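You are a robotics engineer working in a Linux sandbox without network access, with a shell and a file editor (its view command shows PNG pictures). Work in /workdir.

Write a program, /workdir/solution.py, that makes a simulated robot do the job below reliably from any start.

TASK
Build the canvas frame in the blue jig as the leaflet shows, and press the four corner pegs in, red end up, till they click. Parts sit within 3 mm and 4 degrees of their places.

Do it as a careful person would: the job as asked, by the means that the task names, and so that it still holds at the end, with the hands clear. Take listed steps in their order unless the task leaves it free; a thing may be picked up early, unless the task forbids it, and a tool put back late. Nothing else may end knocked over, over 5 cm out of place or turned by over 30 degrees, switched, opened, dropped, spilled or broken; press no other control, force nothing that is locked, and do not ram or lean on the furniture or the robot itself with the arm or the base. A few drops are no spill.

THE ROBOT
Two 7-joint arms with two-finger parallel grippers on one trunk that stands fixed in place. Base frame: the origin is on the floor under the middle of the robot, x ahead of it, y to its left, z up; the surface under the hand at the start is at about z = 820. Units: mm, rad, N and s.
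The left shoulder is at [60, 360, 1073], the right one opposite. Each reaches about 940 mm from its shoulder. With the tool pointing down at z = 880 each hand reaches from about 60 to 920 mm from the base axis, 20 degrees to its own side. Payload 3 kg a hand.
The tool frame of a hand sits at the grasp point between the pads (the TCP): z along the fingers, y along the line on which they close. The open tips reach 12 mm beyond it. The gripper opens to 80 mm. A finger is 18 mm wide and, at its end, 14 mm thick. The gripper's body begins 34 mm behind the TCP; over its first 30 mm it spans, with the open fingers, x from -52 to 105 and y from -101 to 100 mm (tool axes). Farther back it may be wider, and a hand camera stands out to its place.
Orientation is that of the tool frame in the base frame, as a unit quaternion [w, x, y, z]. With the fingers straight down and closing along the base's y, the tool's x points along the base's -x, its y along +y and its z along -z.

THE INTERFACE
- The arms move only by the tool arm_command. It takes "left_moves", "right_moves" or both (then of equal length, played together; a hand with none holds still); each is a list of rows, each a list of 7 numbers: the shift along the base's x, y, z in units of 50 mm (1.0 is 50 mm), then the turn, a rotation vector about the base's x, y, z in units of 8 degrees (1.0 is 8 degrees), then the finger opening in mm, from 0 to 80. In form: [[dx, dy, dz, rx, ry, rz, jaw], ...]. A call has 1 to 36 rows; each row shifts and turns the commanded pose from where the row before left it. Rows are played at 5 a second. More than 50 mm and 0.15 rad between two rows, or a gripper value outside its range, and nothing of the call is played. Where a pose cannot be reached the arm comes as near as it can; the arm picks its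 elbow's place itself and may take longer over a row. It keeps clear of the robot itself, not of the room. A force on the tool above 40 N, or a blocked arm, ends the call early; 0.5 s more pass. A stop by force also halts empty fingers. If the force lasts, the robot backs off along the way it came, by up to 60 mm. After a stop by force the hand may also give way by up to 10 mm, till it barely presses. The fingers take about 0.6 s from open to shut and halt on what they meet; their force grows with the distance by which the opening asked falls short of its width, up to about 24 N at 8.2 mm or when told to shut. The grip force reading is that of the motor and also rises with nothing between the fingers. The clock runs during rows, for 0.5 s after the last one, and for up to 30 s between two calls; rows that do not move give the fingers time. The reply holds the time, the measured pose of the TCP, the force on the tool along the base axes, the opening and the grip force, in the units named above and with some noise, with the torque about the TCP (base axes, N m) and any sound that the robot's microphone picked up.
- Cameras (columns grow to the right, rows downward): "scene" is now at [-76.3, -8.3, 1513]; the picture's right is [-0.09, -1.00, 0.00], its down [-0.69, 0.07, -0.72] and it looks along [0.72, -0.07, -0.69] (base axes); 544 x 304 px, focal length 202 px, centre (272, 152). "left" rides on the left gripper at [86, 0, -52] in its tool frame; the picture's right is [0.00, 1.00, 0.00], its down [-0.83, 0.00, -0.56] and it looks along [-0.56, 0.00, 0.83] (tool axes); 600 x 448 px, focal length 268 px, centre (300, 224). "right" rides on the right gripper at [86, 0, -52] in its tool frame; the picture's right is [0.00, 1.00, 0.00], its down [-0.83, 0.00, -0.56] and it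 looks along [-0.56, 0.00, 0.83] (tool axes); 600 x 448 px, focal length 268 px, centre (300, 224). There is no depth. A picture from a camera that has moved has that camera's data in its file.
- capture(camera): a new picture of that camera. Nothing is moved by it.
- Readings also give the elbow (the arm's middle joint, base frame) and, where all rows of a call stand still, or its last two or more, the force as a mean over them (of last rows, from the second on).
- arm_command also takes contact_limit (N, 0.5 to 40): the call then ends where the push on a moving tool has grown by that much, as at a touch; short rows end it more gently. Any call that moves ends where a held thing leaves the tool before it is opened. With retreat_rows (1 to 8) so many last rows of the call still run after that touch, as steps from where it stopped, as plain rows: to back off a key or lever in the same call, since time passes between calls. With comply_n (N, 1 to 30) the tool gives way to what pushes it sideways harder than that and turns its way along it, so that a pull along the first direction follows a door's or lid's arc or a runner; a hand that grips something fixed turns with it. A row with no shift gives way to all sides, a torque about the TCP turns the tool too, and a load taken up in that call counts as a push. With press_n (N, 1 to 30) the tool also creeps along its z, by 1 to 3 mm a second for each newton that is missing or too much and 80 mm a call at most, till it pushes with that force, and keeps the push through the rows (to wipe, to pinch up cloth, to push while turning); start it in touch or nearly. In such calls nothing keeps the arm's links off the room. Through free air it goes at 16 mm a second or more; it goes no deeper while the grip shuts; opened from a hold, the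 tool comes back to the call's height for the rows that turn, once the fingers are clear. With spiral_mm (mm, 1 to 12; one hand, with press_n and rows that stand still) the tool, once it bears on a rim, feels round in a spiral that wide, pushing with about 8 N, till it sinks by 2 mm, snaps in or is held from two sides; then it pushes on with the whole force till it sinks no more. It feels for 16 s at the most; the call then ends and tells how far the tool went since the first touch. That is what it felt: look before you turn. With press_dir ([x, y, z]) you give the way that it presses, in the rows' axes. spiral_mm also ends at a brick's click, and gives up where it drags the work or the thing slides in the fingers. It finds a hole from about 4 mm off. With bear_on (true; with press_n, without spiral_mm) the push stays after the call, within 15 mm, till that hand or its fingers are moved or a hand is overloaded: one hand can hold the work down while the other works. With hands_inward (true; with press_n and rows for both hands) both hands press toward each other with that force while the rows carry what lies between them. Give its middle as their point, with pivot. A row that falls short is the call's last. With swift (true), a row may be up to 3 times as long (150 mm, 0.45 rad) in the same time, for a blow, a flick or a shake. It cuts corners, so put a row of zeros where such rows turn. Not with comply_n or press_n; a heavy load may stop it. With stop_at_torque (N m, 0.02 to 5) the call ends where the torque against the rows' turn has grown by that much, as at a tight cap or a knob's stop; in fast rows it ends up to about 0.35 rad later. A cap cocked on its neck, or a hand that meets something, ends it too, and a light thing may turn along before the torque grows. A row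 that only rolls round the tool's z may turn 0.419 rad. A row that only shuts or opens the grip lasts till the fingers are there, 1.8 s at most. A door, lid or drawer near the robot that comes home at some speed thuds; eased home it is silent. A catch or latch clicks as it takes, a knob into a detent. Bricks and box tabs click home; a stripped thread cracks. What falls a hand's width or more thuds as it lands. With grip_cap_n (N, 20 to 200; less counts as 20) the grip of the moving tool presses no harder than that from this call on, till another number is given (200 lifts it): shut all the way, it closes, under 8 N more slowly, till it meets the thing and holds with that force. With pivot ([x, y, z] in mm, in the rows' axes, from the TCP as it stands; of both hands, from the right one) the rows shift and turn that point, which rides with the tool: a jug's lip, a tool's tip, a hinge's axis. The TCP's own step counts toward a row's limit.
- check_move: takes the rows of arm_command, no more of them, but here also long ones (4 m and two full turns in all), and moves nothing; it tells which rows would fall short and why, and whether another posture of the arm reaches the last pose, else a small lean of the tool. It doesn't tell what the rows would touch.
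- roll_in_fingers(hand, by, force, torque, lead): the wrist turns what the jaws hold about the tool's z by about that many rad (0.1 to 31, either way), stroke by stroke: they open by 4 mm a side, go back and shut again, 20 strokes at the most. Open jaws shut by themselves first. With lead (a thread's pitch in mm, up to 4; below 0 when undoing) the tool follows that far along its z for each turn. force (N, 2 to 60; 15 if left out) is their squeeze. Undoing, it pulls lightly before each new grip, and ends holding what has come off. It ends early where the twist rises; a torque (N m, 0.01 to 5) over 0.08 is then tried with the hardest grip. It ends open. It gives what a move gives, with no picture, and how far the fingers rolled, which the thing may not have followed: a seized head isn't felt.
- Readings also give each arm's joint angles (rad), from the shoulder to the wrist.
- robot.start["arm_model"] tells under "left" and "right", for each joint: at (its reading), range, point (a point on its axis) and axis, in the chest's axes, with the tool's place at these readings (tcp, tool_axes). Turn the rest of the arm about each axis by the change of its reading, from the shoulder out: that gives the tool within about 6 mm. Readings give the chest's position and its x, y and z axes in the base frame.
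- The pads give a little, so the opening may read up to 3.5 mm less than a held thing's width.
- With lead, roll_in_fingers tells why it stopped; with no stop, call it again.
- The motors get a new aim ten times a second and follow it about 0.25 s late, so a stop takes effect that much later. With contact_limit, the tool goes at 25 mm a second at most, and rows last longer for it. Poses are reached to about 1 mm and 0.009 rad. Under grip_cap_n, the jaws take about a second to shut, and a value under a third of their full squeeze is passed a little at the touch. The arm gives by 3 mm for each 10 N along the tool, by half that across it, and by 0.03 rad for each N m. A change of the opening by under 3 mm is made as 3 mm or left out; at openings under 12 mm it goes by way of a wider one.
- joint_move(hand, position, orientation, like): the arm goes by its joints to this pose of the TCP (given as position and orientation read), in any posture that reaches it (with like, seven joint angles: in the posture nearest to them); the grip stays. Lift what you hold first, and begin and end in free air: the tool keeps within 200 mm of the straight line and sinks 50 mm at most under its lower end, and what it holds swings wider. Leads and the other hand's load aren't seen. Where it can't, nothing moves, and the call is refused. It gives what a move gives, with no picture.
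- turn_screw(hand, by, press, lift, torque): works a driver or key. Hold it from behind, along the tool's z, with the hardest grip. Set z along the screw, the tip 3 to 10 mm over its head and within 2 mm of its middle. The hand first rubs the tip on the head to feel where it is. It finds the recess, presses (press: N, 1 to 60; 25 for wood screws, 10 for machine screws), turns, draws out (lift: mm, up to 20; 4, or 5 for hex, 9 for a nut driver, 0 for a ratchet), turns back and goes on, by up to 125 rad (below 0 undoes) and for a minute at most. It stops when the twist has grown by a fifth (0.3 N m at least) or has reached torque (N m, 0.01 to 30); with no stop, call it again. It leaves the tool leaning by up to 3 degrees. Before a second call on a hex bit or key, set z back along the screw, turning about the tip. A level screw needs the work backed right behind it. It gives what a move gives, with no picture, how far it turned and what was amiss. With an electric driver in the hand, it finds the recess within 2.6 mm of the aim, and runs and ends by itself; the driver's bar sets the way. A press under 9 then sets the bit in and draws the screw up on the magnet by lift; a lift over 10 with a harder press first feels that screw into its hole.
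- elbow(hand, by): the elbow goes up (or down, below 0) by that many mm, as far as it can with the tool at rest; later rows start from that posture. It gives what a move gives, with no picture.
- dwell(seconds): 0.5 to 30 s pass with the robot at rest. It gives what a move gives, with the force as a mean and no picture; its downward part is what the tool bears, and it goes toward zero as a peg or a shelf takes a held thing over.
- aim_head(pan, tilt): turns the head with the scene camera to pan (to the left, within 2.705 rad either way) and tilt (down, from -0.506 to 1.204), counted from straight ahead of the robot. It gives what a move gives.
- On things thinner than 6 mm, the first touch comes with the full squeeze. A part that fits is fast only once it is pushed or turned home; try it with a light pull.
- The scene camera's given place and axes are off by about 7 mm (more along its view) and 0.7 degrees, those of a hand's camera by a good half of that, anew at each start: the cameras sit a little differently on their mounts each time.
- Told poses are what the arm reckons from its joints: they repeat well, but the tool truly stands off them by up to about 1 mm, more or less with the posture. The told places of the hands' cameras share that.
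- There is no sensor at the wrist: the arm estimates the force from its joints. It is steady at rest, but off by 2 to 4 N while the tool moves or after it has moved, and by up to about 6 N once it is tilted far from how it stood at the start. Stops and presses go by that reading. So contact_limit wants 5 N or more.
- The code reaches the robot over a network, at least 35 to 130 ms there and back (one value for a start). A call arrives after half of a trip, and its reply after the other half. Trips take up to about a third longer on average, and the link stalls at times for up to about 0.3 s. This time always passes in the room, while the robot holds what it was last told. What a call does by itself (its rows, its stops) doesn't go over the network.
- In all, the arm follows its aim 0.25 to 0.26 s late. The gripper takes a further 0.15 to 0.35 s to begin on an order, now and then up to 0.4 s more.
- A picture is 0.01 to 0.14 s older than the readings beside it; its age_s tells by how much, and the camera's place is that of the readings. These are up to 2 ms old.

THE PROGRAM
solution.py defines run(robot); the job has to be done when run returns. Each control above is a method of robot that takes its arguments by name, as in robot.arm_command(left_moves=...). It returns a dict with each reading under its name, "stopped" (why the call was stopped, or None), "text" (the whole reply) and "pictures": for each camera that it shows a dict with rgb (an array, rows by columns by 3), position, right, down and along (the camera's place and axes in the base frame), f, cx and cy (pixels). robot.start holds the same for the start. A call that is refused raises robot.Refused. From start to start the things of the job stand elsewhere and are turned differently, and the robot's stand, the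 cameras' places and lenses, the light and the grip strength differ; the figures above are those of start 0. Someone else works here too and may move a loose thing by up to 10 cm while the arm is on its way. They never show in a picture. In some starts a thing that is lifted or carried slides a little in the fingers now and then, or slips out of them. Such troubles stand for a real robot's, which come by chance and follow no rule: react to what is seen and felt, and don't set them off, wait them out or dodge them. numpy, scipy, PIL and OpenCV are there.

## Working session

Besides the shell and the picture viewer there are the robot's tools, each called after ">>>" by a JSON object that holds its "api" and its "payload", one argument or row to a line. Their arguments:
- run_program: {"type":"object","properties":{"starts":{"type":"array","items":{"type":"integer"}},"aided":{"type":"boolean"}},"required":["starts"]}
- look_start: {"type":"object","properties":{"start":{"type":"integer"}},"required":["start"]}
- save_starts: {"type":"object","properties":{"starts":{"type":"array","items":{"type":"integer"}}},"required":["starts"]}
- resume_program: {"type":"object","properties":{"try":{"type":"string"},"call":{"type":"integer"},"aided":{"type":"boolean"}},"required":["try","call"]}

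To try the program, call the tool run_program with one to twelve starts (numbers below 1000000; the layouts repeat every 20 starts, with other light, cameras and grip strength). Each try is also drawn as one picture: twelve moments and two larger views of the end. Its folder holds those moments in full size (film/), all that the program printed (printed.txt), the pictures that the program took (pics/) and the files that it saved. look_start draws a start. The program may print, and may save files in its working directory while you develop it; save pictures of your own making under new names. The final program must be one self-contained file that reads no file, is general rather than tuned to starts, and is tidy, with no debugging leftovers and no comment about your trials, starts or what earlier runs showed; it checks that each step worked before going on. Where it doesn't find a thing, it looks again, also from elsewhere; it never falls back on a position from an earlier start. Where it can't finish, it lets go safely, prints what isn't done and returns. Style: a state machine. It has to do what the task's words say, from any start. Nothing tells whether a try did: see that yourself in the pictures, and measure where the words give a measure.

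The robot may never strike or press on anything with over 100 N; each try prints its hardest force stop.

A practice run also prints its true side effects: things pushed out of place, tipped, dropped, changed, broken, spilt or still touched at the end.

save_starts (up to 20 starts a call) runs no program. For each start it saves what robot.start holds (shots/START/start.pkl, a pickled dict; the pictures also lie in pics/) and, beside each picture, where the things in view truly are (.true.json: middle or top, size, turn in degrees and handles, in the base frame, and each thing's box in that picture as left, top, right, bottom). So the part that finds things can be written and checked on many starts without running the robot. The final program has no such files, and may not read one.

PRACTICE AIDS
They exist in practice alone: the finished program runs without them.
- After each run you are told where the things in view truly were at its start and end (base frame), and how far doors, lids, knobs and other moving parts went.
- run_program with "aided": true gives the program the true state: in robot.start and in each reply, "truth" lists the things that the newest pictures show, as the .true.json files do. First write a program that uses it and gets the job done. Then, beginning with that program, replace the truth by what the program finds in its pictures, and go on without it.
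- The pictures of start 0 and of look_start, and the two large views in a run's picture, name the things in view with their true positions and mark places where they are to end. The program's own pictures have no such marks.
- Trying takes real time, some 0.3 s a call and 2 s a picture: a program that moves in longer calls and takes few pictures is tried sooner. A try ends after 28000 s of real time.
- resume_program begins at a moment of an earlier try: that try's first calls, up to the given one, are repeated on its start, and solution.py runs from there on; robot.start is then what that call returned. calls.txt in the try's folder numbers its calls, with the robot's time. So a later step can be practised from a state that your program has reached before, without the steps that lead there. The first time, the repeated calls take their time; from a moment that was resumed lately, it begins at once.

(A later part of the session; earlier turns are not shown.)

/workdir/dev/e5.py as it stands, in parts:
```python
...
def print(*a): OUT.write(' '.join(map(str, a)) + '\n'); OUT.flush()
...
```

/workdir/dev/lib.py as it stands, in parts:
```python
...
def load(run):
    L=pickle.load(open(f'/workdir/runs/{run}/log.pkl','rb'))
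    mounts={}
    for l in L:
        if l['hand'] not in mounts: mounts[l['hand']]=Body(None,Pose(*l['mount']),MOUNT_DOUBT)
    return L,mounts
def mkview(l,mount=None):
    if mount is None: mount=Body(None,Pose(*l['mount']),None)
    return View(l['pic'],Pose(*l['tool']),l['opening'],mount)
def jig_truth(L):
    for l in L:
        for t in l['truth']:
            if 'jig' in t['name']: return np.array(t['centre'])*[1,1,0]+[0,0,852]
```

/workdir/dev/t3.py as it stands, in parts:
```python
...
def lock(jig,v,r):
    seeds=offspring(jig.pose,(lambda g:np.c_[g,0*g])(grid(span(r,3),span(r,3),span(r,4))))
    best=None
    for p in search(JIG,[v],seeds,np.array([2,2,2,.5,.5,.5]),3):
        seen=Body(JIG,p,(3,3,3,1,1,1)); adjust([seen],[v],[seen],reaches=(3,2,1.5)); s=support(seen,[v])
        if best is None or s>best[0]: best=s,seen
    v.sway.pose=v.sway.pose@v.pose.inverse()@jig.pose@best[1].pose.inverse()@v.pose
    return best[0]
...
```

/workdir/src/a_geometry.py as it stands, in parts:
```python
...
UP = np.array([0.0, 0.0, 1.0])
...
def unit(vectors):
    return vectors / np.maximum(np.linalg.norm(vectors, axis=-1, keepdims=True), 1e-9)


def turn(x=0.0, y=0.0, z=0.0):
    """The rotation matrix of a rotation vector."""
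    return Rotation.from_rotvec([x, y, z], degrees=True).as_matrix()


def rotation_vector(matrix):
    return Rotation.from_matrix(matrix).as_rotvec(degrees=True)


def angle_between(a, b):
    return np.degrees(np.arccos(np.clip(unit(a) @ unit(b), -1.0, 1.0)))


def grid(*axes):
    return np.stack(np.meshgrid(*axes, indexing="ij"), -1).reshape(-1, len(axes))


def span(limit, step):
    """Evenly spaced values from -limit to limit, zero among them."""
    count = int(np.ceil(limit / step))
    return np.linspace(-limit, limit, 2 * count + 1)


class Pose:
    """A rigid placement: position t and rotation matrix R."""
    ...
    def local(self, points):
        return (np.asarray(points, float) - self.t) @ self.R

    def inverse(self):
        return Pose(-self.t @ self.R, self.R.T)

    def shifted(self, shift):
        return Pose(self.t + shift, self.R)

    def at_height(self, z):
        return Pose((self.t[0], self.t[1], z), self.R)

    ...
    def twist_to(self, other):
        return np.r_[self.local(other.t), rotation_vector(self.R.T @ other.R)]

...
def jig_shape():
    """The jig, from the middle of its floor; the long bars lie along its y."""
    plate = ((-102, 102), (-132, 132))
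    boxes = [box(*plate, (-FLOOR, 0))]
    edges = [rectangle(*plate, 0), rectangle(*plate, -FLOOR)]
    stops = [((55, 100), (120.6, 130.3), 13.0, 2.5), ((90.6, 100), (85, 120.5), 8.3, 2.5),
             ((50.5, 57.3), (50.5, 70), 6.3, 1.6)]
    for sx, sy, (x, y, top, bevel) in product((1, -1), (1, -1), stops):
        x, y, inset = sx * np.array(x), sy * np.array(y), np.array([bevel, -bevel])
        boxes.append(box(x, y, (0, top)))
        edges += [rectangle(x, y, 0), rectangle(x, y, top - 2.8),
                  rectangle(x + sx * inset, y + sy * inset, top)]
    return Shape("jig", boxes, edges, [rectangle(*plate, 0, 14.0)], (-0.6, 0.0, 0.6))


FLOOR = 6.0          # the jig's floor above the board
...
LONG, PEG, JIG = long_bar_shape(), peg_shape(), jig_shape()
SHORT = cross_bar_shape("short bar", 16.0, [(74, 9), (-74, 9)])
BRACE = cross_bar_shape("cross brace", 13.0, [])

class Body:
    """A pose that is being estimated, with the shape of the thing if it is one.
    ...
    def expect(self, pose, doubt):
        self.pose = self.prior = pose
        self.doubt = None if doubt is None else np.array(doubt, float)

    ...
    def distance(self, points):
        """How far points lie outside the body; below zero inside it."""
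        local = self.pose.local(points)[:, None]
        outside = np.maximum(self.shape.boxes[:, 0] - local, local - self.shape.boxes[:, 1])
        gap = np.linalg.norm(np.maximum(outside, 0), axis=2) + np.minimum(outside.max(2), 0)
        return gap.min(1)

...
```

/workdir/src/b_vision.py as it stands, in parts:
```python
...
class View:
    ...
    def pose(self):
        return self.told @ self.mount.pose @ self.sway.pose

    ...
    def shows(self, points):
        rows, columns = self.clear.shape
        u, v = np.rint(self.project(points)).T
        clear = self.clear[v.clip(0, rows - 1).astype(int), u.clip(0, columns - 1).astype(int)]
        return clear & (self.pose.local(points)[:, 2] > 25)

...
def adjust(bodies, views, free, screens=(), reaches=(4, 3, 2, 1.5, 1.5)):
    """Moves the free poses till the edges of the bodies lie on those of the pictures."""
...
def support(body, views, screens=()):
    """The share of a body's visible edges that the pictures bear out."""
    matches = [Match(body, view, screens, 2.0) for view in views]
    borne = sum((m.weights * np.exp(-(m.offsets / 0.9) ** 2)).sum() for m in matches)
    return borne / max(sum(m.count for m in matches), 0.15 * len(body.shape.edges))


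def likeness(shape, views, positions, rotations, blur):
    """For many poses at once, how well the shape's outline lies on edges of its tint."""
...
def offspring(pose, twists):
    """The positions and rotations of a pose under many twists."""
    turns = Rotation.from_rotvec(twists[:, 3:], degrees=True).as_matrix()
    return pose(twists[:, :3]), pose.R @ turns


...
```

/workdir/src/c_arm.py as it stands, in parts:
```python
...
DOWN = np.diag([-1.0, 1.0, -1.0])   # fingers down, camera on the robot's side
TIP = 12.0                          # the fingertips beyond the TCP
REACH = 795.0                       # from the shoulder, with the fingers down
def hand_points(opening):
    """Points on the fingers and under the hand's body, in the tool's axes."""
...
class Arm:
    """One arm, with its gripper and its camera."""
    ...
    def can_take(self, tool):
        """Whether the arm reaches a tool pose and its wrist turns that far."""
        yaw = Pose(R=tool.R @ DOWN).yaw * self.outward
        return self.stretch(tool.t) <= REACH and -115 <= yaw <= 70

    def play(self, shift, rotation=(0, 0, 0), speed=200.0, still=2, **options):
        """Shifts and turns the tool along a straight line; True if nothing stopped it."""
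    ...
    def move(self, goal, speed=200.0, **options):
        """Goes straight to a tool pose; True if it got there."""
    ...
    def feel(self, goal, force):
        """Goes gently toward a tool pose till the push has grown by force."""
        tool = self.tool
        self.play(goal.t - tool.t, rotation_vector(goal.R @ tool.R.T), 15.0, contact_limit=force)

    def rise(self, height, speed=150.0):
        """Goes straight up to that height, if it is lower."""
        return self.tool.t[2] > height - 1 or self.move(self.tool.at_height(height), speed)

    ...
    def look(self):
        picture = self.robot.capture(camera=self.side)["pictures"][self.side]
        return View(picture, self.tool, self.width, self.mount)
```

View /workdir/view/m.png

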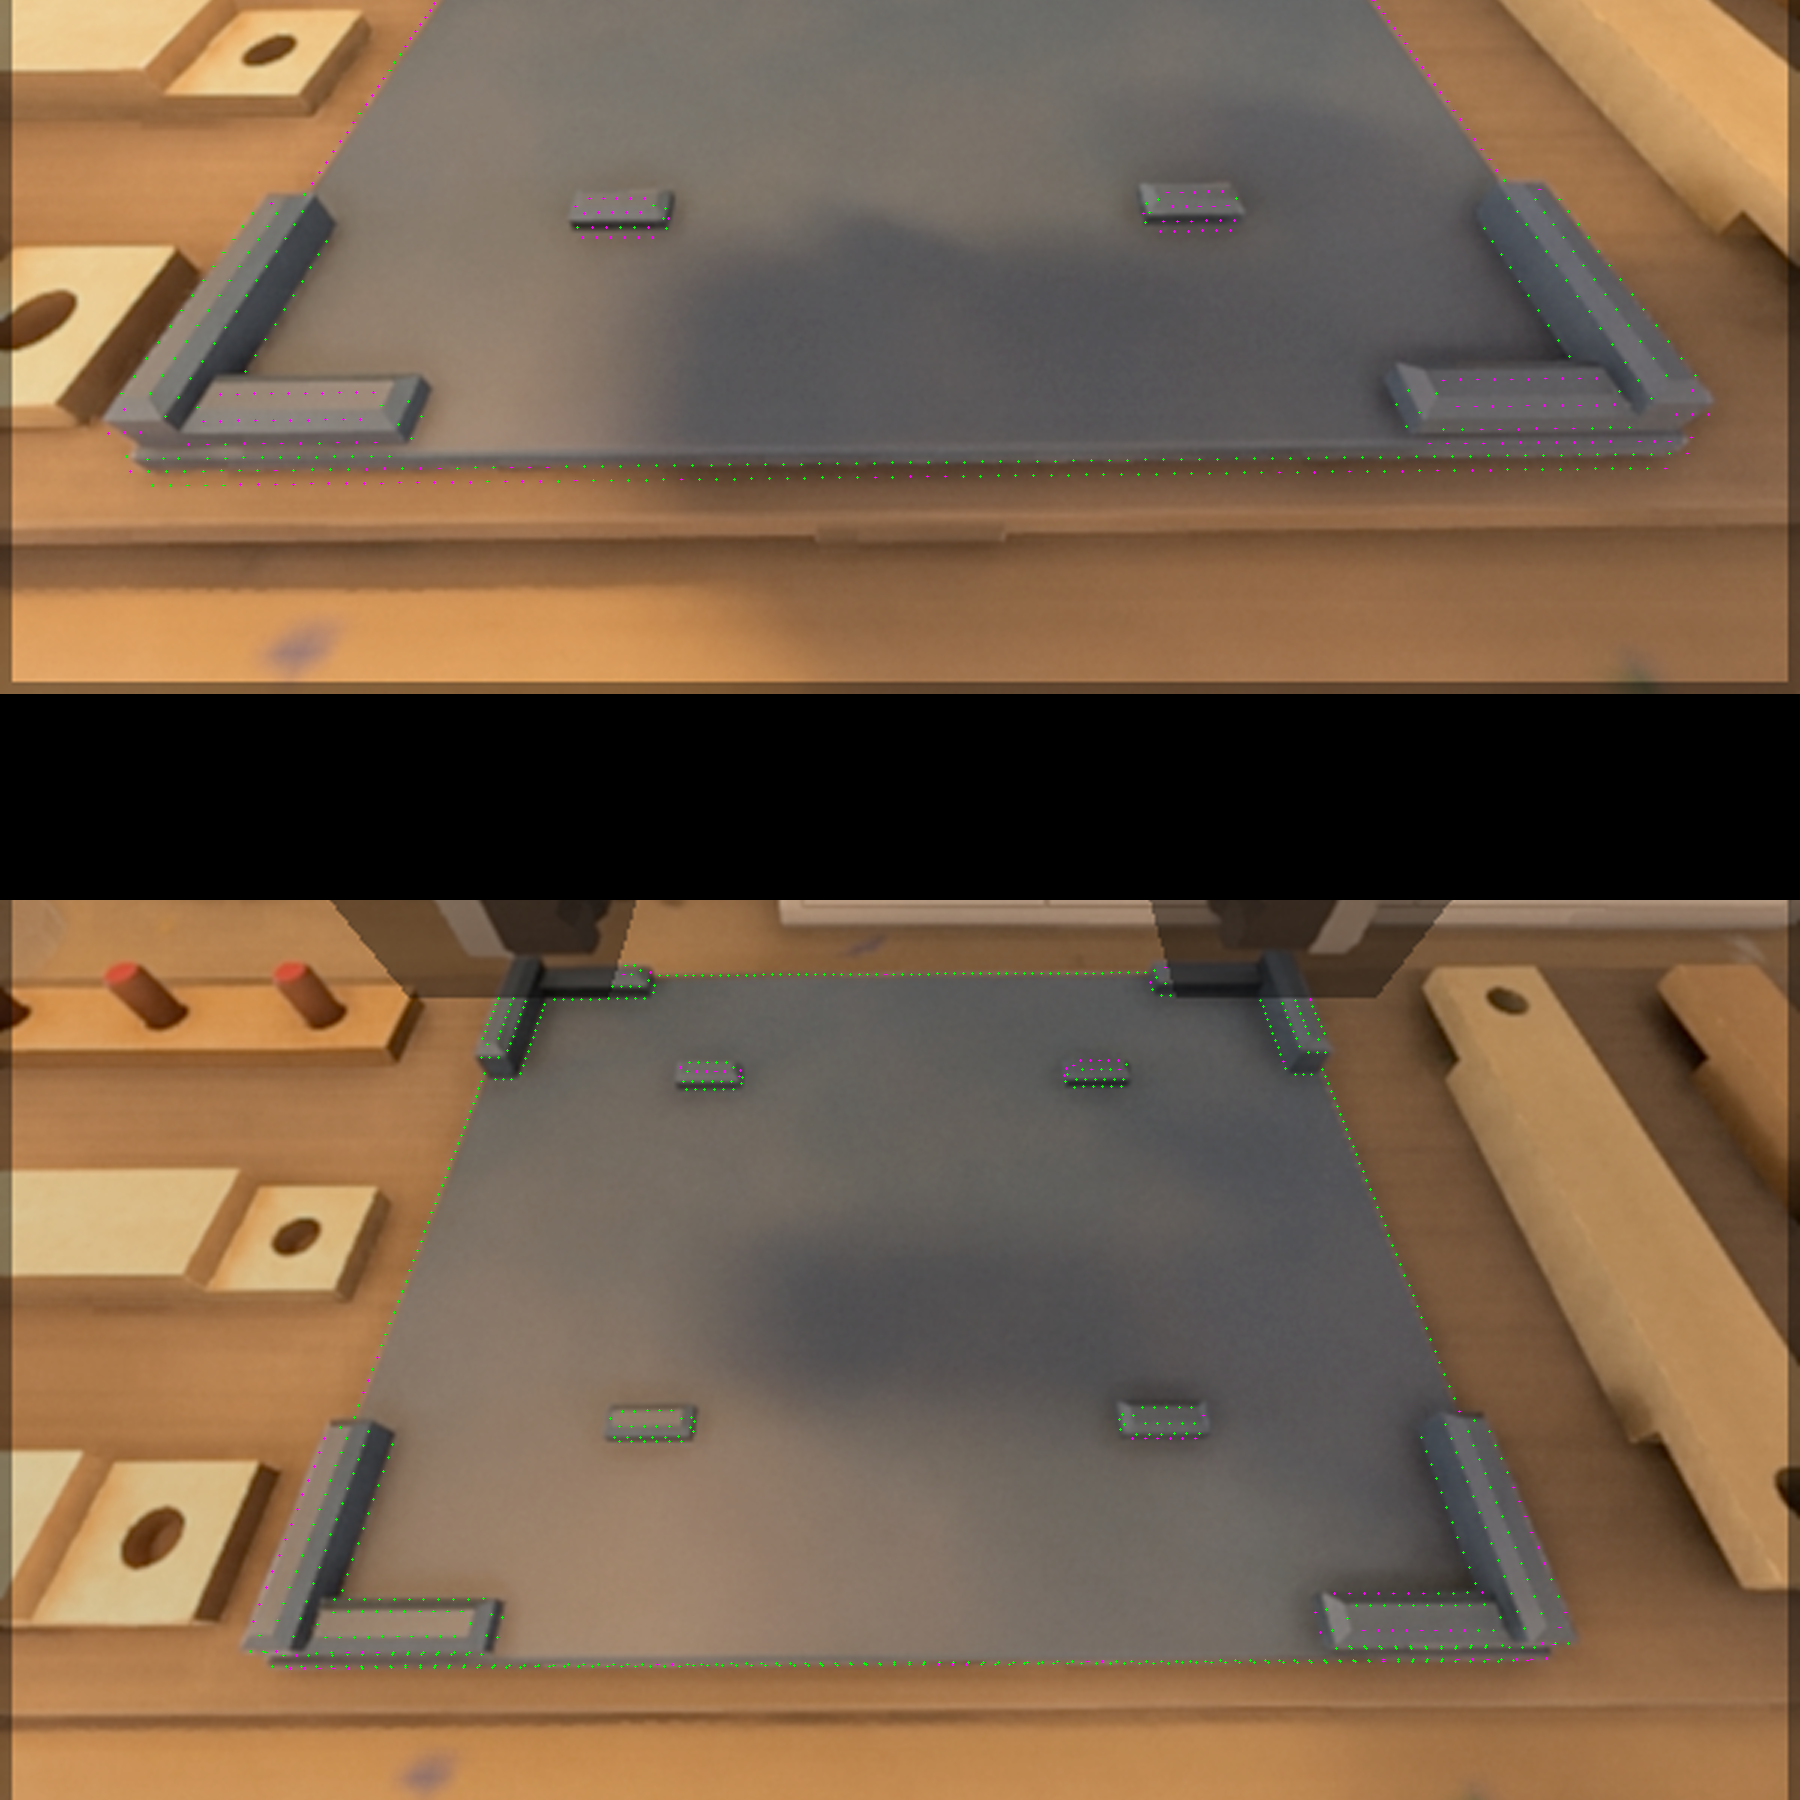

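```bash
cd /workdir && sed -i 's/\[rectangle(\*plate, 0, 14.0)\]/[rectangle(*plate, -1.0, 14.0)]/; ' src/a_geometry.py && sed -i 's/^MOUNT_DOUBT = .*/MOUNT_DOUBT = (5.0, 5.0, 5.0, 0.6, 0.6, 0.6)/' src/b_vision.py && cat > dev/t2.py <<'E'
exec(open('/workdir/dev/t3.py').read().split("A={}")[0])
def calibrate(jig,views,mounts):
    for v in views: lock(jig,v,18)
    free=[jig]+mounts+[v.sway for v in views]
    adjust([jig],views,free,reaches=(2,2))
    for v in views: v.sway.pose=Pose()
    adjust([jig],views,free,reaches=(2.5,2,1.5,1.5))
sel=eval(sys.argv[1])
for run in sorted(glob.glob('runs/008*')):
    L,M=load(run[5:]); J=jig_truth(L); t0=time.time()
    views=[]
    for h in M:
        c=[l for l in L if l['hand']==h and l['tag'].startswith('cal')]
        views+=[mkview(c[i],M[h]) for i in sel]
    jig=Body(JIG,Pose(J+[4,-3,5],turn(z=.4)),(10,10,10,.05,.05,2))
    calibrate(jig,views,list(M.values()))
    print(run[9:],'jig',Pose(J).twist_to(jig.pose),'minsup',np.array([support(jig,[v]) for v in views]).min().round(2),round(time.time()-t0,1),end=' ')
    if len(sys.argv)>2:
        sv=[mkview(l,M[l['hand']]) for l in L if l['tag']=='side']
        bars=[Body(sh,jig.pose@Pose((x,y,3),turn(z=yaw)),(5,5,.2,.1,.1,3)) for sh,x,y,yaw in [(LONG,-3,268,90),(LONG,-78,268,90),(SHORT,0,-190,0),(BRACE,0,-265,0),(SHORT,0,-340,0)]]
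        for b in bars: b.doubt[2]=2
        adjust(bars,sv,bars)
        adjust([jig]+bars,views+sv,[jig]+bars+list(M.values())+[v.sway for v in views+sv],reaches=(2,1.5,1.5))
        print('->',Pose(J).twist_to(jig.pose),round(time.time()-t0,1),end='')
    print()
    for m in M.values(): m.doubt=None
    E=[]
    for h,items in(('left',[(LONG,-3,268,90),(LONG,-78,268,90),(PEG,80,189,0),(PEG,80,345,0)]),('right',[(SHORT,0,-190,0),(BRACE,0,-265,0),(SHORT,0,-340,0)])):
        for l,(sh,x,y,yaw) in zip([l for l in L if l['hand']==h and l['tag']=='hover'],items):
            v=mkview(l,M[h]); true=Pose(J+(x,y,3 if sh is not PEG else 8),turn(z=yaw))
            b=Body(sh,true,(3,3,2,1,1,2) if sh is not PEG else (3,3,.3,1,1,.01)); adjust([b],[v],[b]); e=b.pose.t-true.t
            E.append(f"{sh.name[:2]}{e.round(1)}{b.pose.yaw-yaw:.2f}")
    print('   ',*E)
E
python3 dev/t2.py "[0,1,2,3,7]"; python3 dev/t2.py "[1,2,3,4]" 1
```

```text
start0 jig [-0.23  0.47 -1.29 -0.    0.01  0.  ] minsup 0.69 1.9 
    lo[-1.1  0.6 -0.7]-0.08 lo[-0.7  0.6 -0.7]-0.12 pe[-1.5  0.6 -0. ]0.00 pe[-1.3  0.8 -0. ]-0.00 sh[ 0.   0.6 -1.4]-0.02 cr[ 0.   0.6 -1. ]0.00 sh[ 0.3  0.5 -1. ]-0.01
start11 jig [-0.34 -0.13 -1.33  0.01  0.01  0.13] minsup 0.61 2.0 
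    lo[-0.2 -0.2 -1.3]0.06 lo[ 0.2 -0.2 -1.2]0.20 pe[-0.8 -0.4 -0.1]-0.00 pe[-1.2 -0.2 -0. ]0.00 sh[-0.3  0.1 -0.9]0.12 cr[-0.6 -0.2 -0.7]0.15 sh[-0.2 -0.2 -0.7]0.14
start15 jig [-0.27  0.27 -1.21  0.    0.02  0.02] minsup 0.64 1.8 
    lo[-0.4  0.2 -1. ]-0.02 lo[-0.   0.2 -1.3]0.01 pe[-1.   0.2 -0.1]-0.00 pe[-1.1  0.1 -0.1]0.00 sh[-0.5  0.2 -0.6]0.01 cr[-0.4  0.4 -0.4]0.03 sh[-0.2  0.4 -0.5]0.03
start19 jig [-0.1  -0.24 -1.26  0.01  0.03 -0.09] minsup 0.73 1.9 
    lo[-0.1 -0.  -1.1]-0.16 lo[-0.3 -0.1 -0.9]-0.37 pe[-0.8 -0.4 -0. ]0.00 pe[-0.7 -0.  -0. ]0.00 sh[-0.1 -0.1 -1. ]-0.12 cr[-0. -0. -1.]-0.13 sh[ 0.1 -0.2 -0.9]-0.12
start3 jig [ 0.08 -0.34 -1.5  -0.01  0.04  0.05] minsup 0.58 1.6 
    lo[ 0.3 -0.1 -1.5]0.14 lo[ 0.4 -0.3 -1.3]0.06 pe[-1.5 -0.1 -0. ]0.00 pe[-1.3 -0.  -0. ]-0.00 sh[-0.3 -0.1 -1.1]0.07 cr[-0.4 -0.2 -1.1]0.08 sh[-0.1 -0.5 -1.5]0.07
start5 jig [-0.04 -0.1  -1.68  0.03  0.02 -0.14] minsup 0.59 1.5 
    lo[-0.1  0.1 -1.6]0.11 lo[ 0.2 -0.1 -1.7]-0.05 pe[-1.5 -0.2 -0.1]0.00 pe[-1.1  0.1 -0. ]-0.00 sh[-0.2  0.3 -1.5]-0.17 cr[-0.2  0.1 -1.1]-0.16 sh[-0.3  0.1 -1.2]-0.16
start0 jig [-0.61  0.53 -3.49  0.    0.    0.12] minsup 0.48 1.7 -> [-0.41  0.64 -2.58  0.02  0.04  0.11] 2.5
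    lo[-1.1  0.7 -2.2]0.01 lo[-0.7  0.8 -2.1]-0.01 pe[2.  0.4 0. ]0.00 pe[-2.2  0.4 -0. ]-0.00 sh[ 0.3  0.6 -2.7]0.10 cr[ 0.3  0.6 -2.3]0.12 sh[ 0.6  0.5 -2.4]0.11
start11 jig [-0.81 -0.07 -3.77  0.   -0.    0.12] minsup 0.55 1.6 -> [-0.65 -0.21 -3.11  0.01  0.01  0.07] 2.4
    lo[-0.1 -0.  -2.6]0.19 lo[-0.1 -0.1 -3.1]0.10 pe[ 1.6 -0.4  0. ]-0.00 pe[ 1.6 -0.4  0. ]-0.00 sh[-0.1  0.1 -2. ]0.10 cr[-0.2 -0.2 -1.9]0.15 sh[ 0.  -0.2 -2.1]0.13
start15 jig [-0.64  0.32 -3.96 -0.    0.01  0.02] minsup 0.51 1.5 -> [-0.51  0.25 -3.6   0.    0.04  0.07] 2.4
    lo[-0.5  0.4 -3. ]-0.13 lo[-0.1  0.1 -3.3]0.39 pe[1.4 0.4 0. ]0.00 pe[1.3 0.4 0. ]0.00 sh[-0.2  0.1 -2.5]0.06 cr[-0.1  0.2 -2.1]0.07 sh[ 0.   0.2 -3.1]0.09
start19 jig [-0.36 -0.2  -2.24  0.01  0.03 -0.08] minsup 0.58 1.6 -> [-0.3  -0.09 -1.89  0.01  0.05  0.06] 2.3
    lo[-0.3  0.1 -1.9]0.01 lo[-0.5  0.  -1.7]-0.21 pe[-1.9 -0.3 -0. ]0.00 pe[-1.8  0.2 -0. ]0.00 sh[ 0.1 -0.4 -1.8]0.06 cr[ 0.3 -0.3 -1.2]0.05 sh[ 0.3 -0.4 -1.7]0.05
start3 jig [-0.33 -0.32 -3.99 -0.02  0.03  0.16] minsup 0.48 1.5 -> [-0.29 -0.28 -3.43  0.01  0.04  0.08] 2.4
    lo[-0.4  0.1 -2.4]-0.40 lo[ 0.3 -0.1 -3.3]-0.01 pe[2.5 0.  0. ]0.00 pe[2.2 0.2 0. ]-0.00 sh[-0.2 -0.3 -3.2]0.14 cr[-0.2 -0.4 -3.2]0.14 sh[ 0.  -0.7 -3.6]0.13
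start5 jig [-0.41 -0.09 -4.19  0.02  0.01 -0.11] minsup 0.49 1.6 -> [-0.33  0.04 -3.82  0.03  0.03  0.06] 2.4
    lo[ 2.1 -0.3 -1.3]-0.36 lo[-0.2 -1.  -2.8]1.02 pe[ 1.9 -0.2  0. ]-0.00 pe[1.4 0.1 0. ]-0.00 sh[-0.   0.1 -3.2]0.07 cr[-0.  -0.1 -3.4]0.06 sh[-0.1 -0.1 -3.5]0.06
```

```bash
cd /workdir && cat > src/d_scene.py <<'E'


# ------------------------------------------------------------------- scene

STOCK = {LONG: 2, BRACE: 1, SHORT: 2, PEG: 4}
SURE = 0.45                         # the evidence that a thing needs to count as seen
SEATED_DOUBT = (0.4, 0.4, 0.15, 0.1, 0.1, 0.2)


def level_seeds(centre, reach, step, heights, yaws):
    """Level poses all round a point."""
    seeds = grid(span(reach[0], step), span(reach[1], step), heights, yaws)
    turns = Rotation.from_rotvec(seeds[:, 3:] * UP, degrees=True).as_matrix()
    return seeds[:, :3] + (centre[0], centre[1], 0), turns


def twists_within(limits, steps):
    return grid(*[span(limit, step) for limit, step in zip(limits, steps)])


def same_looking(shape, pose):
    """The poses in which a shape looks as it does in this one."""
    return [pose @ Pose(R=turn(z=a)) for a in range(0, 360, 10 if shape.round else 180)]


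def evidence(body, views, screens=()):
    outline = likeness(body.shape, views, body.pose.t[None], body.pose.R[None], 1.5)[0]
    return (support(body, views, screens) + outline) / 2


def best_fit(shape, poses, views, doubt, prior=None, screens=(), possible=lambda body: True):
    """Fits the shape from each of the poses; gives the best evidence and its body."""
    best = 0.0, None
    for pose in poses:
        body = Body(shape, prior or pose, doubt)
        body.pose = pose
        adjust([body], views, [body], screens, reaches=(3, 2, 1.5, 1.5))
        merit = evidence(body, views, screens)
        if merit > best[0] and possible(body):
            best = merit, body
    return best


class Slot:
    """A place in the frame, in the jig's axes, and the part that has been put there."""

    def __init__(self, name, shape, x, y, yaw=0.0):
        self.name, self.shape = name, shape
        self.pose = Pose((x, y, shape.half[2]), turn(z=yaw))
        self.part = None
        self.done = False
        self.tries = 0


class Scene:
    """What is known of the jig and the parts."""

    def __init__(self):
        self.jig = None
        self.parts = []
        self.slots = [Slot("far long bar", LONG, 74, 0, 90), Slot("near long bar", LONG, -74, 0, 90),
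                      Slot("cross brace", BRACE, 0, 0),
                      Slot("left short bar", SHORT, 0, 104), Slot("right short bar", SHORT, 0, -104),
                      Slot("far right peg", PEG, 74, -104), Slot("near right peg", PEG, -74, -104),
                      Slot("far left peg", PEG, 74, 104), Slot("near left peg", PEG, -74, 104)]

    @property
    def floor(self):
        return self.jig.pose.t[2]

    def placed(self):
        return [slot.part for slot in self.slots if slot.part]

    def loose(self):
        return [part for part in self.parts if part not in self.placed()]

    def besides(self, part):
        return [body for body in [self.jig] + self.parts if body is not part]

    def missing(self):
        return [shape for shape, count in STOCK.items()
                if sum(part.shape is shape for part in self.parts) < count]

    def forget(self, part):
        self.parts = [other for other in self.parts if other is not part]
        for slot in self.slots:
            if slot.part is part:
                slot.part, slot.done = None, False

    def clearance(self, points, ignored=None):
        """The least distance from points to the board, the jig and the parts."""
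        gaps = [body.distance(points).min() for body in self.besides(ignored)]
        return min(gaps + [points[:, 2].min() - self.floor + FLOOR])

    def find_jig(self, views, surface):
        """Looks for the jig in pictures from cameras that are not calibrated yet."""
        best = SURE
        for view in views:
            seeds = level_seeds(view.tool.t, (240, 400), 8, surface + np.array([20, 40]), span(44, 4))
            for pose in search(JIG, [view], seeds, np.array([4, 4, 6, 0, 0, 2]), 3):
                merit = likeness(JIG, [view], pose.t[None], pose.R[None], 1.5)[0]
                if merit > best:
                    best, self.jig = merit, Body(JIG, pose, (10, 10, 10, 0.05, 0.05, 2))
        return self.jig is not None

    def calibrate(self, views, earlier):
        """Finds the jig's pose and the camera's mount together; True if they fit the views."""
        jig = self.jig
        for view in views:
            seeds = offspring(jig.pose, twists_within((24, 24, 20, 0, 0, 0), (3, 3, 4, 1, 1, 1)))
            poses = search(JIG, [view], seeds, np.array([2, 2, 2, 0.5, 0.5, 0.5]), 3)
            _, seen = best_fit(JIG, poses, [view], (3, 3, 3, 1, 1, 1))
            if seen:
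                view.sway.pose = view.pose.inverse() @ jig.pose @ seen.pose.inverse() @ view.pose
        every = earlier + views
        free = [jig, *{view.mount for view in every}, *(view.sway for view in every)]
        adjust([jig], every, free, reaches=(2, 2))
        for view in views:
            view.sway.pose = Pose()
        adjust([jig], every, free, reaches=(2.5, 2, 1.5, 1.5))
        return all(support(jig, [view]) > SURE for view in views)

    def register(self, view, screens=()):
        """Corrects a view's sway, and the seated bars, by what it shows of the frame."""
        bars = [part for part in self.placed() if not part.shape.round]
        for bar in bars:
            bar.expect(bar.pose, SEATED_DOUBT)
        others = [part for part in self.parts if part not in bars] + list(screens)
        adjust([self.jig] + bars, [view], [view.sway] + bars, others, reaches=(3, 2, 1.5))

    def follow(self, part, views, doubt=(4, 4, 2, 2, 2, 3)):
        """Refits a part near where it was thought to be; False if it is not there."""
        shape, doubt = part.shape, np.array(doubt, float)
        limits = np.r_[2 * doubt[:3], 0, 0, 0 if shape.round else doubt[5]]
        seeds = offspring(part.pose, twists_within(limits, (2, 2, 2, 1, 1, 2)))
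        poses = [part.pose] + search(shape, views, seeds, doubt / 2, 2, 3.0)
        others = self.besides(part)
        _, seen = best_fit(shape, poses, views, doubt, part.pose, others)
        if seen is None or evidence(seen, views[-1:], others) < SURE:
            return False
        part.pose = seen.pose
        return True

    def possible(self, body):
        """Whether a part could be there: off the table and not inside another."""
        sunk = min(other.distance(body.points()).min() for other in self.besides(None))
        if body.shape.round:
            return all(np.linalg.norm(part.pose.t - body.pose.t) > 10 for part in self.parts)
        return sunk > -3.0

    def discover(self, shape, views, spot, thorough):
        """Looks round a spot for one more part of a shape; thorough also finds tilted ones."""
        base = self.floor - FLOOR + shape.half[2]
        if shape.round:
            heights = base + np.array([0, 6, 12, 24] if thorough else [0])
            seeds = level_seeds(spot, (150, 170), 3, heights, [0])
            scatter, blur = np.array([2, 2, 2, 2, 2, 0]), 2.0
        else:
            heights = base + np.array([0, 6, 12, 18, 26] if thorough else [0])
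            seeds = level_seeds(spot, (130, 150), 6, heights, np.arange(-90, 90, 4))
            scatter, blur = np.array([3, 3, 4, 10, 4, 2] if thorough else [3, 3, 1, 0, 0, 2]), 4.0
        poses = search(shape, views, seeds, scatter, 12 if thorough else 6, blur)
        merit, part = best_fit(shape, poses, views, (4, 4, 4, 5, 5, 4), None,
                               self.besides(None), self.possible)
        if merit >= SURE:
            self.parts.append(part)
        return merit >= SURE

    def take_stock(self, views, spot, thorough):
        """Checks on the loose parts that the views show, and looks there for missing ones."""
        for part in self.loose():
            shown = min(view.shows(part.points()).mean() for view in views)
            if shown > 0.6 and not self.follow(part, views):
                self.forget(part)
        for hard in [False, True][:1 + thorough]:
            for shape in STOCK:
                while shape in self.missing() and self.discover(shape, views, spot, hard):
                    pass

    def misfit(self, slot, part):
        """A part's offset from a slot in the jig's axes, and the angle between them."""
        pose = self.jig.pose.inverse() @ part.pose
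        if slot.shape.round:
            return pose.t - slot.pose.t, pose.tilt
        turns = [slot.pose.twist_to(p)[3:] for p in same_looking(slot.shape, pose)]
        return pose.t - slot.pose.t, np.linalg.norm(turns, axis=1).min()

    def sits_in(self, slot, part):
        """Whether a bar is seated in the slot, or a peg stands in its hole."""
        if part.shape is not slot.shape:
            return False
        offset, angle = self.misfit(slot, part)
        if slot.shape.round:
            return np.linalg.norm(offset[:2]) < 3.5 and offset[2] < 14 and angle < 12
        return np.linalg.norm(offset) < 2.6 and angle < 2.2

    def aim(self, slot):
        """Where a slot's part has to go, given how the parts under it really lie."""
        pose = self.jig.pose @ slot.pose
        x, y, _ = slot.pose.t
        if slot.shape is LONG:
            return pose
        if slot.shape is PEG:
            bar = min((p for p in self.placed() if p.shape is SHORT),
                      key=lambda p: np.linalg.norm(p.pose.t - pose.t))
            hole = bar.pose((74 * np.sign(bar.pose.local(pose.t)[0]), 0, 0))
            return Pose((hole[0], hole[1], pose.t[2]), pose.R)
        far, near = (s.part.pose for s in self.slots[:2])
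        leftward = self.jig.pose.R[:, 1]
        laps = [bar.t + (y + 0.5 * np.sign(y)) * bar.R[:, 0] * np.sign(bar.R[:, 0] @ leftward)
                for bar in (far, near)]
        middle, way = (laps[0] + laps[1]) / 2, laps[0] - laps[1]
        return Pose((middle[0], middle[1], pose.t[2]), turn(z=np.degrees(np.arctan2(way[1], way[0]))))
E
cat > src/e_grips.py <<'E'


# ------------------------------------------------------------------- grips

MAX_LEAN = 8.0      # how far the hand leans along with a tilted part
BACK_LIMIT = 140.0  # the hand stays this near the jig's middle: things stand behind the board


class Grip:
    """A way to take a part: the tool's pose in the part's axes, and the jaws' opening."""

    def __init__(self, hold, width, gap, cost):
        self.hold, self.width, self.cost = hold, width, cost
        self.opening = min(80.0, width + 2 * gap)
        self.release = min(80.0, width + 10)

    def tool_at(self, pose):
        """The tool's pose on a part, leaning with it no farther than is safe."""
        tool = pose @ self.hold
        axis = unit(np.cross(-tool.R[:, 2], UP))
        excess = max(angle_between(-tool.R[:, 2], UP) - MAX_LEAN, 0.0)
        return Pose(tool.t, turn(*axis * excess) @ tool.R)


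def grips_for(shape):
    if shape.round:
        return [Grip(Pose((0, 0, 14 + TIP - depth), turn(z=yaw) @ DOWN), 12.0, gap, 12 - depth + 6 - gap)
                for yaw, depth, gap in product(range(0, 360, 30), (12, 8), (6, 3))]
    grips = [Grip(Pose((x, 0, 7), turn(z=yaw) @ DOWN), 2 * shape.half[1], gap, abs(x) / 5 + 9 - gap)
             for x, yaw, gap in product(span(75, 15), (0, 180), (9, 5, 2.5))]
    if shape is LONG:
        for grip in grips:
            grip.cost += 10
        grips += [Grip(Pose((x, 0, 13.2), turn(z=yaw) @ DOWN), 73.7, 4, 0)
                  for x, yaw in product((-50.45, 50.45), (-90, 90))]
    return grips


def has_room(scene, part, pose, tool, opening):
    """Whether the open hand fits round a part in that pose."""
    points = tool(hand_points(opening))
    return (scene.jig.pose.local(points)[:, 0].max() < BACK_LIMIT
            and Body(part.shape, pose).distance(points).min() > 0.5
            and scene.clearance(points, part) > 1.5)


def placing(scene, shape, pose, grip):
    """Of the poses that look like this one, that which leaves the hand least turned."""
    straight = scene.jig.pose.R @ DOWN
    return max(same_looking(shape, pose), key=lambda p: np.trace(straight.T @ p.R @ grip.hold.R))


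def can_place(scene, arm, part, pose, grip):
    pose = placing(scene, part.shape, pose, grip)
    tool = grip.tool_at(pose)
    return arm.can_take(tool) and has_room(scene, part, pose, tool, grip.release)


def choose_grip(scene, arms, part, goal, barred=()):
    """The best arm and grip for a part, or None; best are those that also suit its goal."""
    straight, options = scene.jig.pose.R @ DOWN, []
    for arm, grip in product(arms, grips_for(part.shape)):
        tool = grip.tool_at(part.pose)
        if arm.can_take(tool) and not any(np.abs(tool.twist_to(b)).max() < 4 for b in barred):
            twist = np.linalg.norm(rotation_vector(straight.T @ tool.R))
            stretch = max(arm.stretch(tool.t), arm.stretch(placing(scene, part.shape, goal, grip)(grip.hold.t)))
            options.append((grip.cost + twist / 10 + stretch / 50, arm, grip, tool))
    makeshift = None
    for _, arm, grip, tool in sorted(options, key=lambda option: option[0]):
        suits = can_place(scene, arm, part, goal, grip)
        if (suits or not makeshift) and has_room(scene, part, part.pose, tool, grip.opening):
            if suits:
                return arm, grip
            makeshift = arm, grip
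    return makeshift


def resting_place(scene, arms, arm, part, grip, goal):
    """A free place to put a part down, from which some arm can take it to its goal."""
    jig, shape = scene.jig.pose, part.shape
    if shape.round:
        places = [scene.aim(slot) for slot in scene.slots if slot.shape.round and not slot.part]
    else:
        places = [jig @ Pose((x, side * y, shape.half[2] - FLOOR), turn(z=yaw))
                  for x, y, side, yaw in product(span(75, 25), range(170, 380, 15), (1, -1), (0, 90))]
    places.sort(key=lambda place: np.linalg.norm(place.t - part.pose.t))
    for place in places:
        points = place(shape.cloud)
        on_board = (np.abs(jig.local(points))[:, :2] < (105, 395)).all()
        free = shape.round or on_board and min(b.distance(points).min() for b in scene.besides(part)) > 22
        onward = any(max(a.stretch(place.t), a.stretch(goal.t)) < REACH - 5 for a in arms)
        if free and onward and can_place(scene, arm, part, place, grip):
            return place
    return None


def choose_drag(scene, arms, part, goal):
    """A bar to drag aside and its shift, such that the part can be gripped; or None."""
    near = [bar for bar in scene.loose() if not bar.shape.round
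            and (bar is part or bar.distance(part.points()).min() < 25)]
    for length, bar, way in product((15, 25, 40), near, ((0, 1, 0), (0, -1, 0), (1, 0, 0), (-1, 0, 0))):
        start = bar.pose
        shift = length * unit(start.R @ way * (1, 1, 0))
        path = np.vstack([bar.points() + shift * share for share in (0.3, 0.6, 1.0)])
        gap = min(body.distance(path).min() for body in scene.besides(bar))
        on_board = (np.abs(scene.jig.pose.local(start.t + shift))[:2] < (95, 385)).all()
        bar.pose = start.shifted(shift)
        works = gap > 1 and on_board and choose_grip(scene, arms, part, goal)
        bar.pose = start
        if works:
            return bar, shift
    return None
E
cat > src/f_job.py <<'E'


# ----------------------------------------------------------- state machine

SURFACE = 820.0     # roughly the height of the table
TRAVEL = 65.0       # heights above the jig's floor: of the TCP of an empty hand,
CARRY = 29.0        # and of the underside of a carried part
MAX_TRIES = 9       # for one slot


class State(Enum):
    FIND_JIG = auto()
    CALIBRATE = auto()
    CHOOSE = auto()
    SEARCH = auto()
    APPROACH = auto()
    MAKE_ROOM = auto()
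    GRIP = auto()
    CARRY = auto()
    INSERT = auto()
    SET_DOWN = auto()
    RELEASE = auto()
    PRESS = auto()
    RECOVER = auto()
    INSPECT = auto()
    FINISH = auto()
    END = auto()


class Dropped(Exception):
    """The part has left the fingers."""


class Stuck(Exception):
    """The job can't go on."""


class Job:
    """Each state is the method of its name, which returns the next state."""

    def __init__(self, robot):
        self.arms = [Arm(robot, "right"), Arm(robot, "left")]
        self.scene = Scene()
        self.arm = None         # the arm at work; the other one rests
        self.slot = None        # the slot that is being filled
        self.part = None        # the part for it,
        self.grip = None        # how that is taken,
        self.held = None        # its pose in the tool's axes while it is held,
        self.goal = None        # and where it is to be put down
        self.barred = []        # tool poses at which the fingers met something
        self.hint = None        # where a missing part was last
        self.inspections = 0

    def run(self):
        state = State.FIND_JIG
        while state is not State.END:
            try:
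                state = getattr(self, state.name.lower())()
            except Dropped:
                state = State.RECOVER
            except Stuck as reason:
                print(f"Stopping: {reason}.")
                state = State.FINISH

    # Moving about

    def use(self, arm):
        """Makes an arm the one at work, and sends the other to rest."""
        for other in self.arms:
            if other is not arm and self.arm in (other, None):
                self.park(other)
        self.arm = arm

    def park(self, arm):
        if self.scene.jig:
            arm.rise(self.scene.floor + 2 * TRAVEL)
        arm.move(arm.rest)

    def travel(self, goal, opening=None):
        """Takes the empty hand to a pose, over everything on the board."""
        arm, safe = self.arm, self.scene.floor + TRAVEL
        far = np.linalg.norm((goal.t - arm.tool.t)[:2]) > 15
        if far:
            arm.rise(safe)
        if opening is not None:
            arm.opening = float(opening)
        if far and goal.t[2] < safe:
            arm.move(goal.at_height(safe))
        return arm.move(goal)

    def look_from(self, spot, height, yaw=0.0, pitch=0.0):
        """Takes a picture from above a spot, or from as near it as the hand may go."""
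        arm, jig = self.arm, self.scene.jig.pose
        x, y, _ = jig.local(spot)
        place = jig((min(x, 40.0), y, height))
        place[:2] -= unit((place - arm.shoulder)[:2]) * max(arm.stretch(place) - REACH + 25, 0)
        self.travel(Pose(place, jig.R @ turn(z=yaw * arm.outward) @ turn(y=pitch) @ DOWN), 80)
        return arm.look()

    def scan(self, spot, thorough):
        self.use(min(self.arms, key=lambda arm: arm.stretch(spot) - 60 * (arm is self.arm)))
        views = [self.look_from(spot, 150, yaw) for yaw in (-35, 0)]
        self.scene.take_stock(views, spot, thorough)

    def holding(self):
        return self.held is not None and self.arm.width > 0.6 * self.grip.width

    def bring(self, tool, speed):
        """Moves the hand with the part in it."""
        arrived = self.arm.move(tool, speed)
        if not self.holding():
            raise Dropped
        return arrived

    def lower(self, tool, force):
        """Lowers the held part till it touches; gives its pose then."""
        self.arm.feel(tool, force)
        if not self.holding():
            raise Dropped
        return self.arm.tool @ self.held

    def see_held(self, view):
        """Finds how the part lies in the fingers now; False if the picture doesn't tell."""
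        shape, tool, held = self.part.shape, view.tool, self.held
        t, R = offspring(tool, twists_within((6, 0, 8, 0, 9, 0), (2, 1, 2, 1, 1.5, 1)))
        axes = np.abs(held.R.T)
        doubt = np.r_[axes @ (2, 0.7, 3), axes @ (1.5, 3, 1.0)]
        poses = [tool @ held] + search(shape, [view], (t + R @ held.t, R @ held.R), doubt / 2, 2)
        merit, seen = best_fit(shape, poses, [view], doubt, tool @ held)
        if merit >= SURE:
            self.held = tool.inverse() @ seen.pose
        self.part.pose = tool @ self.held
        return merit >= SURE

    def sight(self):
        """Looks at the held part and the frame; gives its goal as the arm reckons places."""
        view = self.arm.look()
        self.see_held(view)
        reckoned = view.pose
        self.scene.register(view)
        goal = self.scene.aim(self.slot) if self.goal is None else self.goal
        return reckoned @ view.pose.inverse() @ placing(self.scene, self.part.shape, goal, self.grip)

    # States

    def find_jig(self):
        if self.scene.find_jig([arm.look() for arm in self.arms], SURFACE):
            return State.CALIBRATE
        for arm, (x, y) in product(self.arms, ((520, 150), (420, 300), (620, 100))):
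            self.use(arm)
            arm.move(Pose((x, y * arm.outward, SURFACE + 350), DOWN))
            if self.scene.find_jig([arm.look()], SURFACE):
                return State.CALIBRATE
        raise Stuck("the jig was not found")

    def calibrate(self):
        """Looks at the jig from several sides with each hand, then at the parts on its side."""
        scene, earlier = self.scene, []
        stations = [(-25, 135, 0, 0), (-25, 135, 45, 0), (-25, 135, -60, 0), (10, 140, 0, 25), (0, 55, 0, 0)]
        for arm in self.arms:
            self.use(arm)
            for offset in (0, 12, -12):
                views = [self.look_from(scene.jig.pose((x + offset, offset, 0)), *rest)
                         for x, *rest in stations]
                if scene.calibrate(views, earlier):
                    break
            else:
                raise Stuck(f"the {arm.side} camera's pictures don't fit the jig")
            earlier += views
            arm.mount = Body(None, arm.mount.pose)
            self.scan(scene.jig.pose((-15, 265 * arm.outward, 0)), False)
        return State.CHOOSE

    def choose(self):
        """Takes up the first step of the leaflet that is not done."""
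        scene = self.scene
        for slot in scene.slots:
            slot.part = slot.part or next((p for p in scene.loose() if scene.sits_in(slot, p)), None)
            slot.done = slot.done or bool(slot.part) and not slot.shape.round
            if not slot.done:
                break
        else:
            return State.INSPECT
        self.slot = slot
        slot.tries += 1
        if slot.tries > MAX_TRIES:
            raise Stuck(f"the {slot.name} would not go in")
        if slot.part:
            return State.PRESS
        parts = [part for part in scene.loose() if part.shape is slot.shape]
        if not parts or self.hint is not None:
            return State.SEARCH
        self.part = min(parts, key=lambda part: np.linalg.norm(part.pose.t - scene.jig.pose.t))
        return State.APPROACH

    def search(self):
        """Looks for what is missing: where it was last, then all over the board."""
        scene, hint, self.hint = self.scene, self.hint, None
        spots = [scene.jig.pose((x, y, 0)) for x in (-15, -130) for y in (0, 150, -150, 290, -290)]
        if hint is not None:
            spots = [hint] + sorted(spots, key=lambda spot: np.linalg.norm(spot - hint))
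        for spot in spots:
            self.scan(spot, True)
            if not scene.missing():
                break
        if not any(part.shape is self.slot.shape for part in scene.loose()):
            raise Stuck(f"no {self.slot.shape.name} was found")
        return State.CHOOSE

    def approach(self):
        """Comes down over the part, looking at it again and again."""
        scene, part, views = self.scene, self.part, []
        for height in (75, 30, 30, 30):
            choice = choose_grip(scene, self.arms, part, scene.aim(self.slot), self.barred)
            if not choice:
                return State.MAKE_ROOM
            arm, self.grip = choice
            self.use(arm)
            before = self.grip.tool_at(part.pose)
            self.travel(before.shifted(height * UP), self.grip.opening)
            views = views[-1:] + [arm.look()]
            if not scene.follow(part, views):
                break
            tool = self.grip.tool_at(part.pose)
            if (len(views) > 1 and np.linalg.norm((tool.t - before.t)) < 2.5
                    and has_room(scene, part, part.pose, tool, self.grip.opening)):
                return State.GRIP
        self.hint = part.pose.t
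        scene.forget(part)
        return State.SEARCH

    def make_room(self):
        """Drags a bar aside under the shut fingers, so that they fit round the part."""
        scene = self.scene
        choice = choose_drag(scene, self.arms, self.part, scene.aim(self.slot))
        self.hint, self.barred = self.part.pose.t, []
        if choice:
            bar, shift = choice
            self.use(min(self.arms, key=lambda arm: arm.stretch(bar.pose.t)))
            top = bar.pose((0, 0, 0 if bar.shape is LONG else 9))
            touch = Pose(top + TIP * UP, scene.jig.pose.R @ DOWN)
            self.travel(touch.shifted(20 * UP), 0)
            self.arm.feel(touch.shifted(-6 * UP), 6)
            self.arm.play(shift, speed=15, press_n=6)
        return State.SEARCH

    def grip_(self):
        pass

    def grip(self):
        arm, grip = self.arm, self.grip
E
echo
```

```text
(no output)
```

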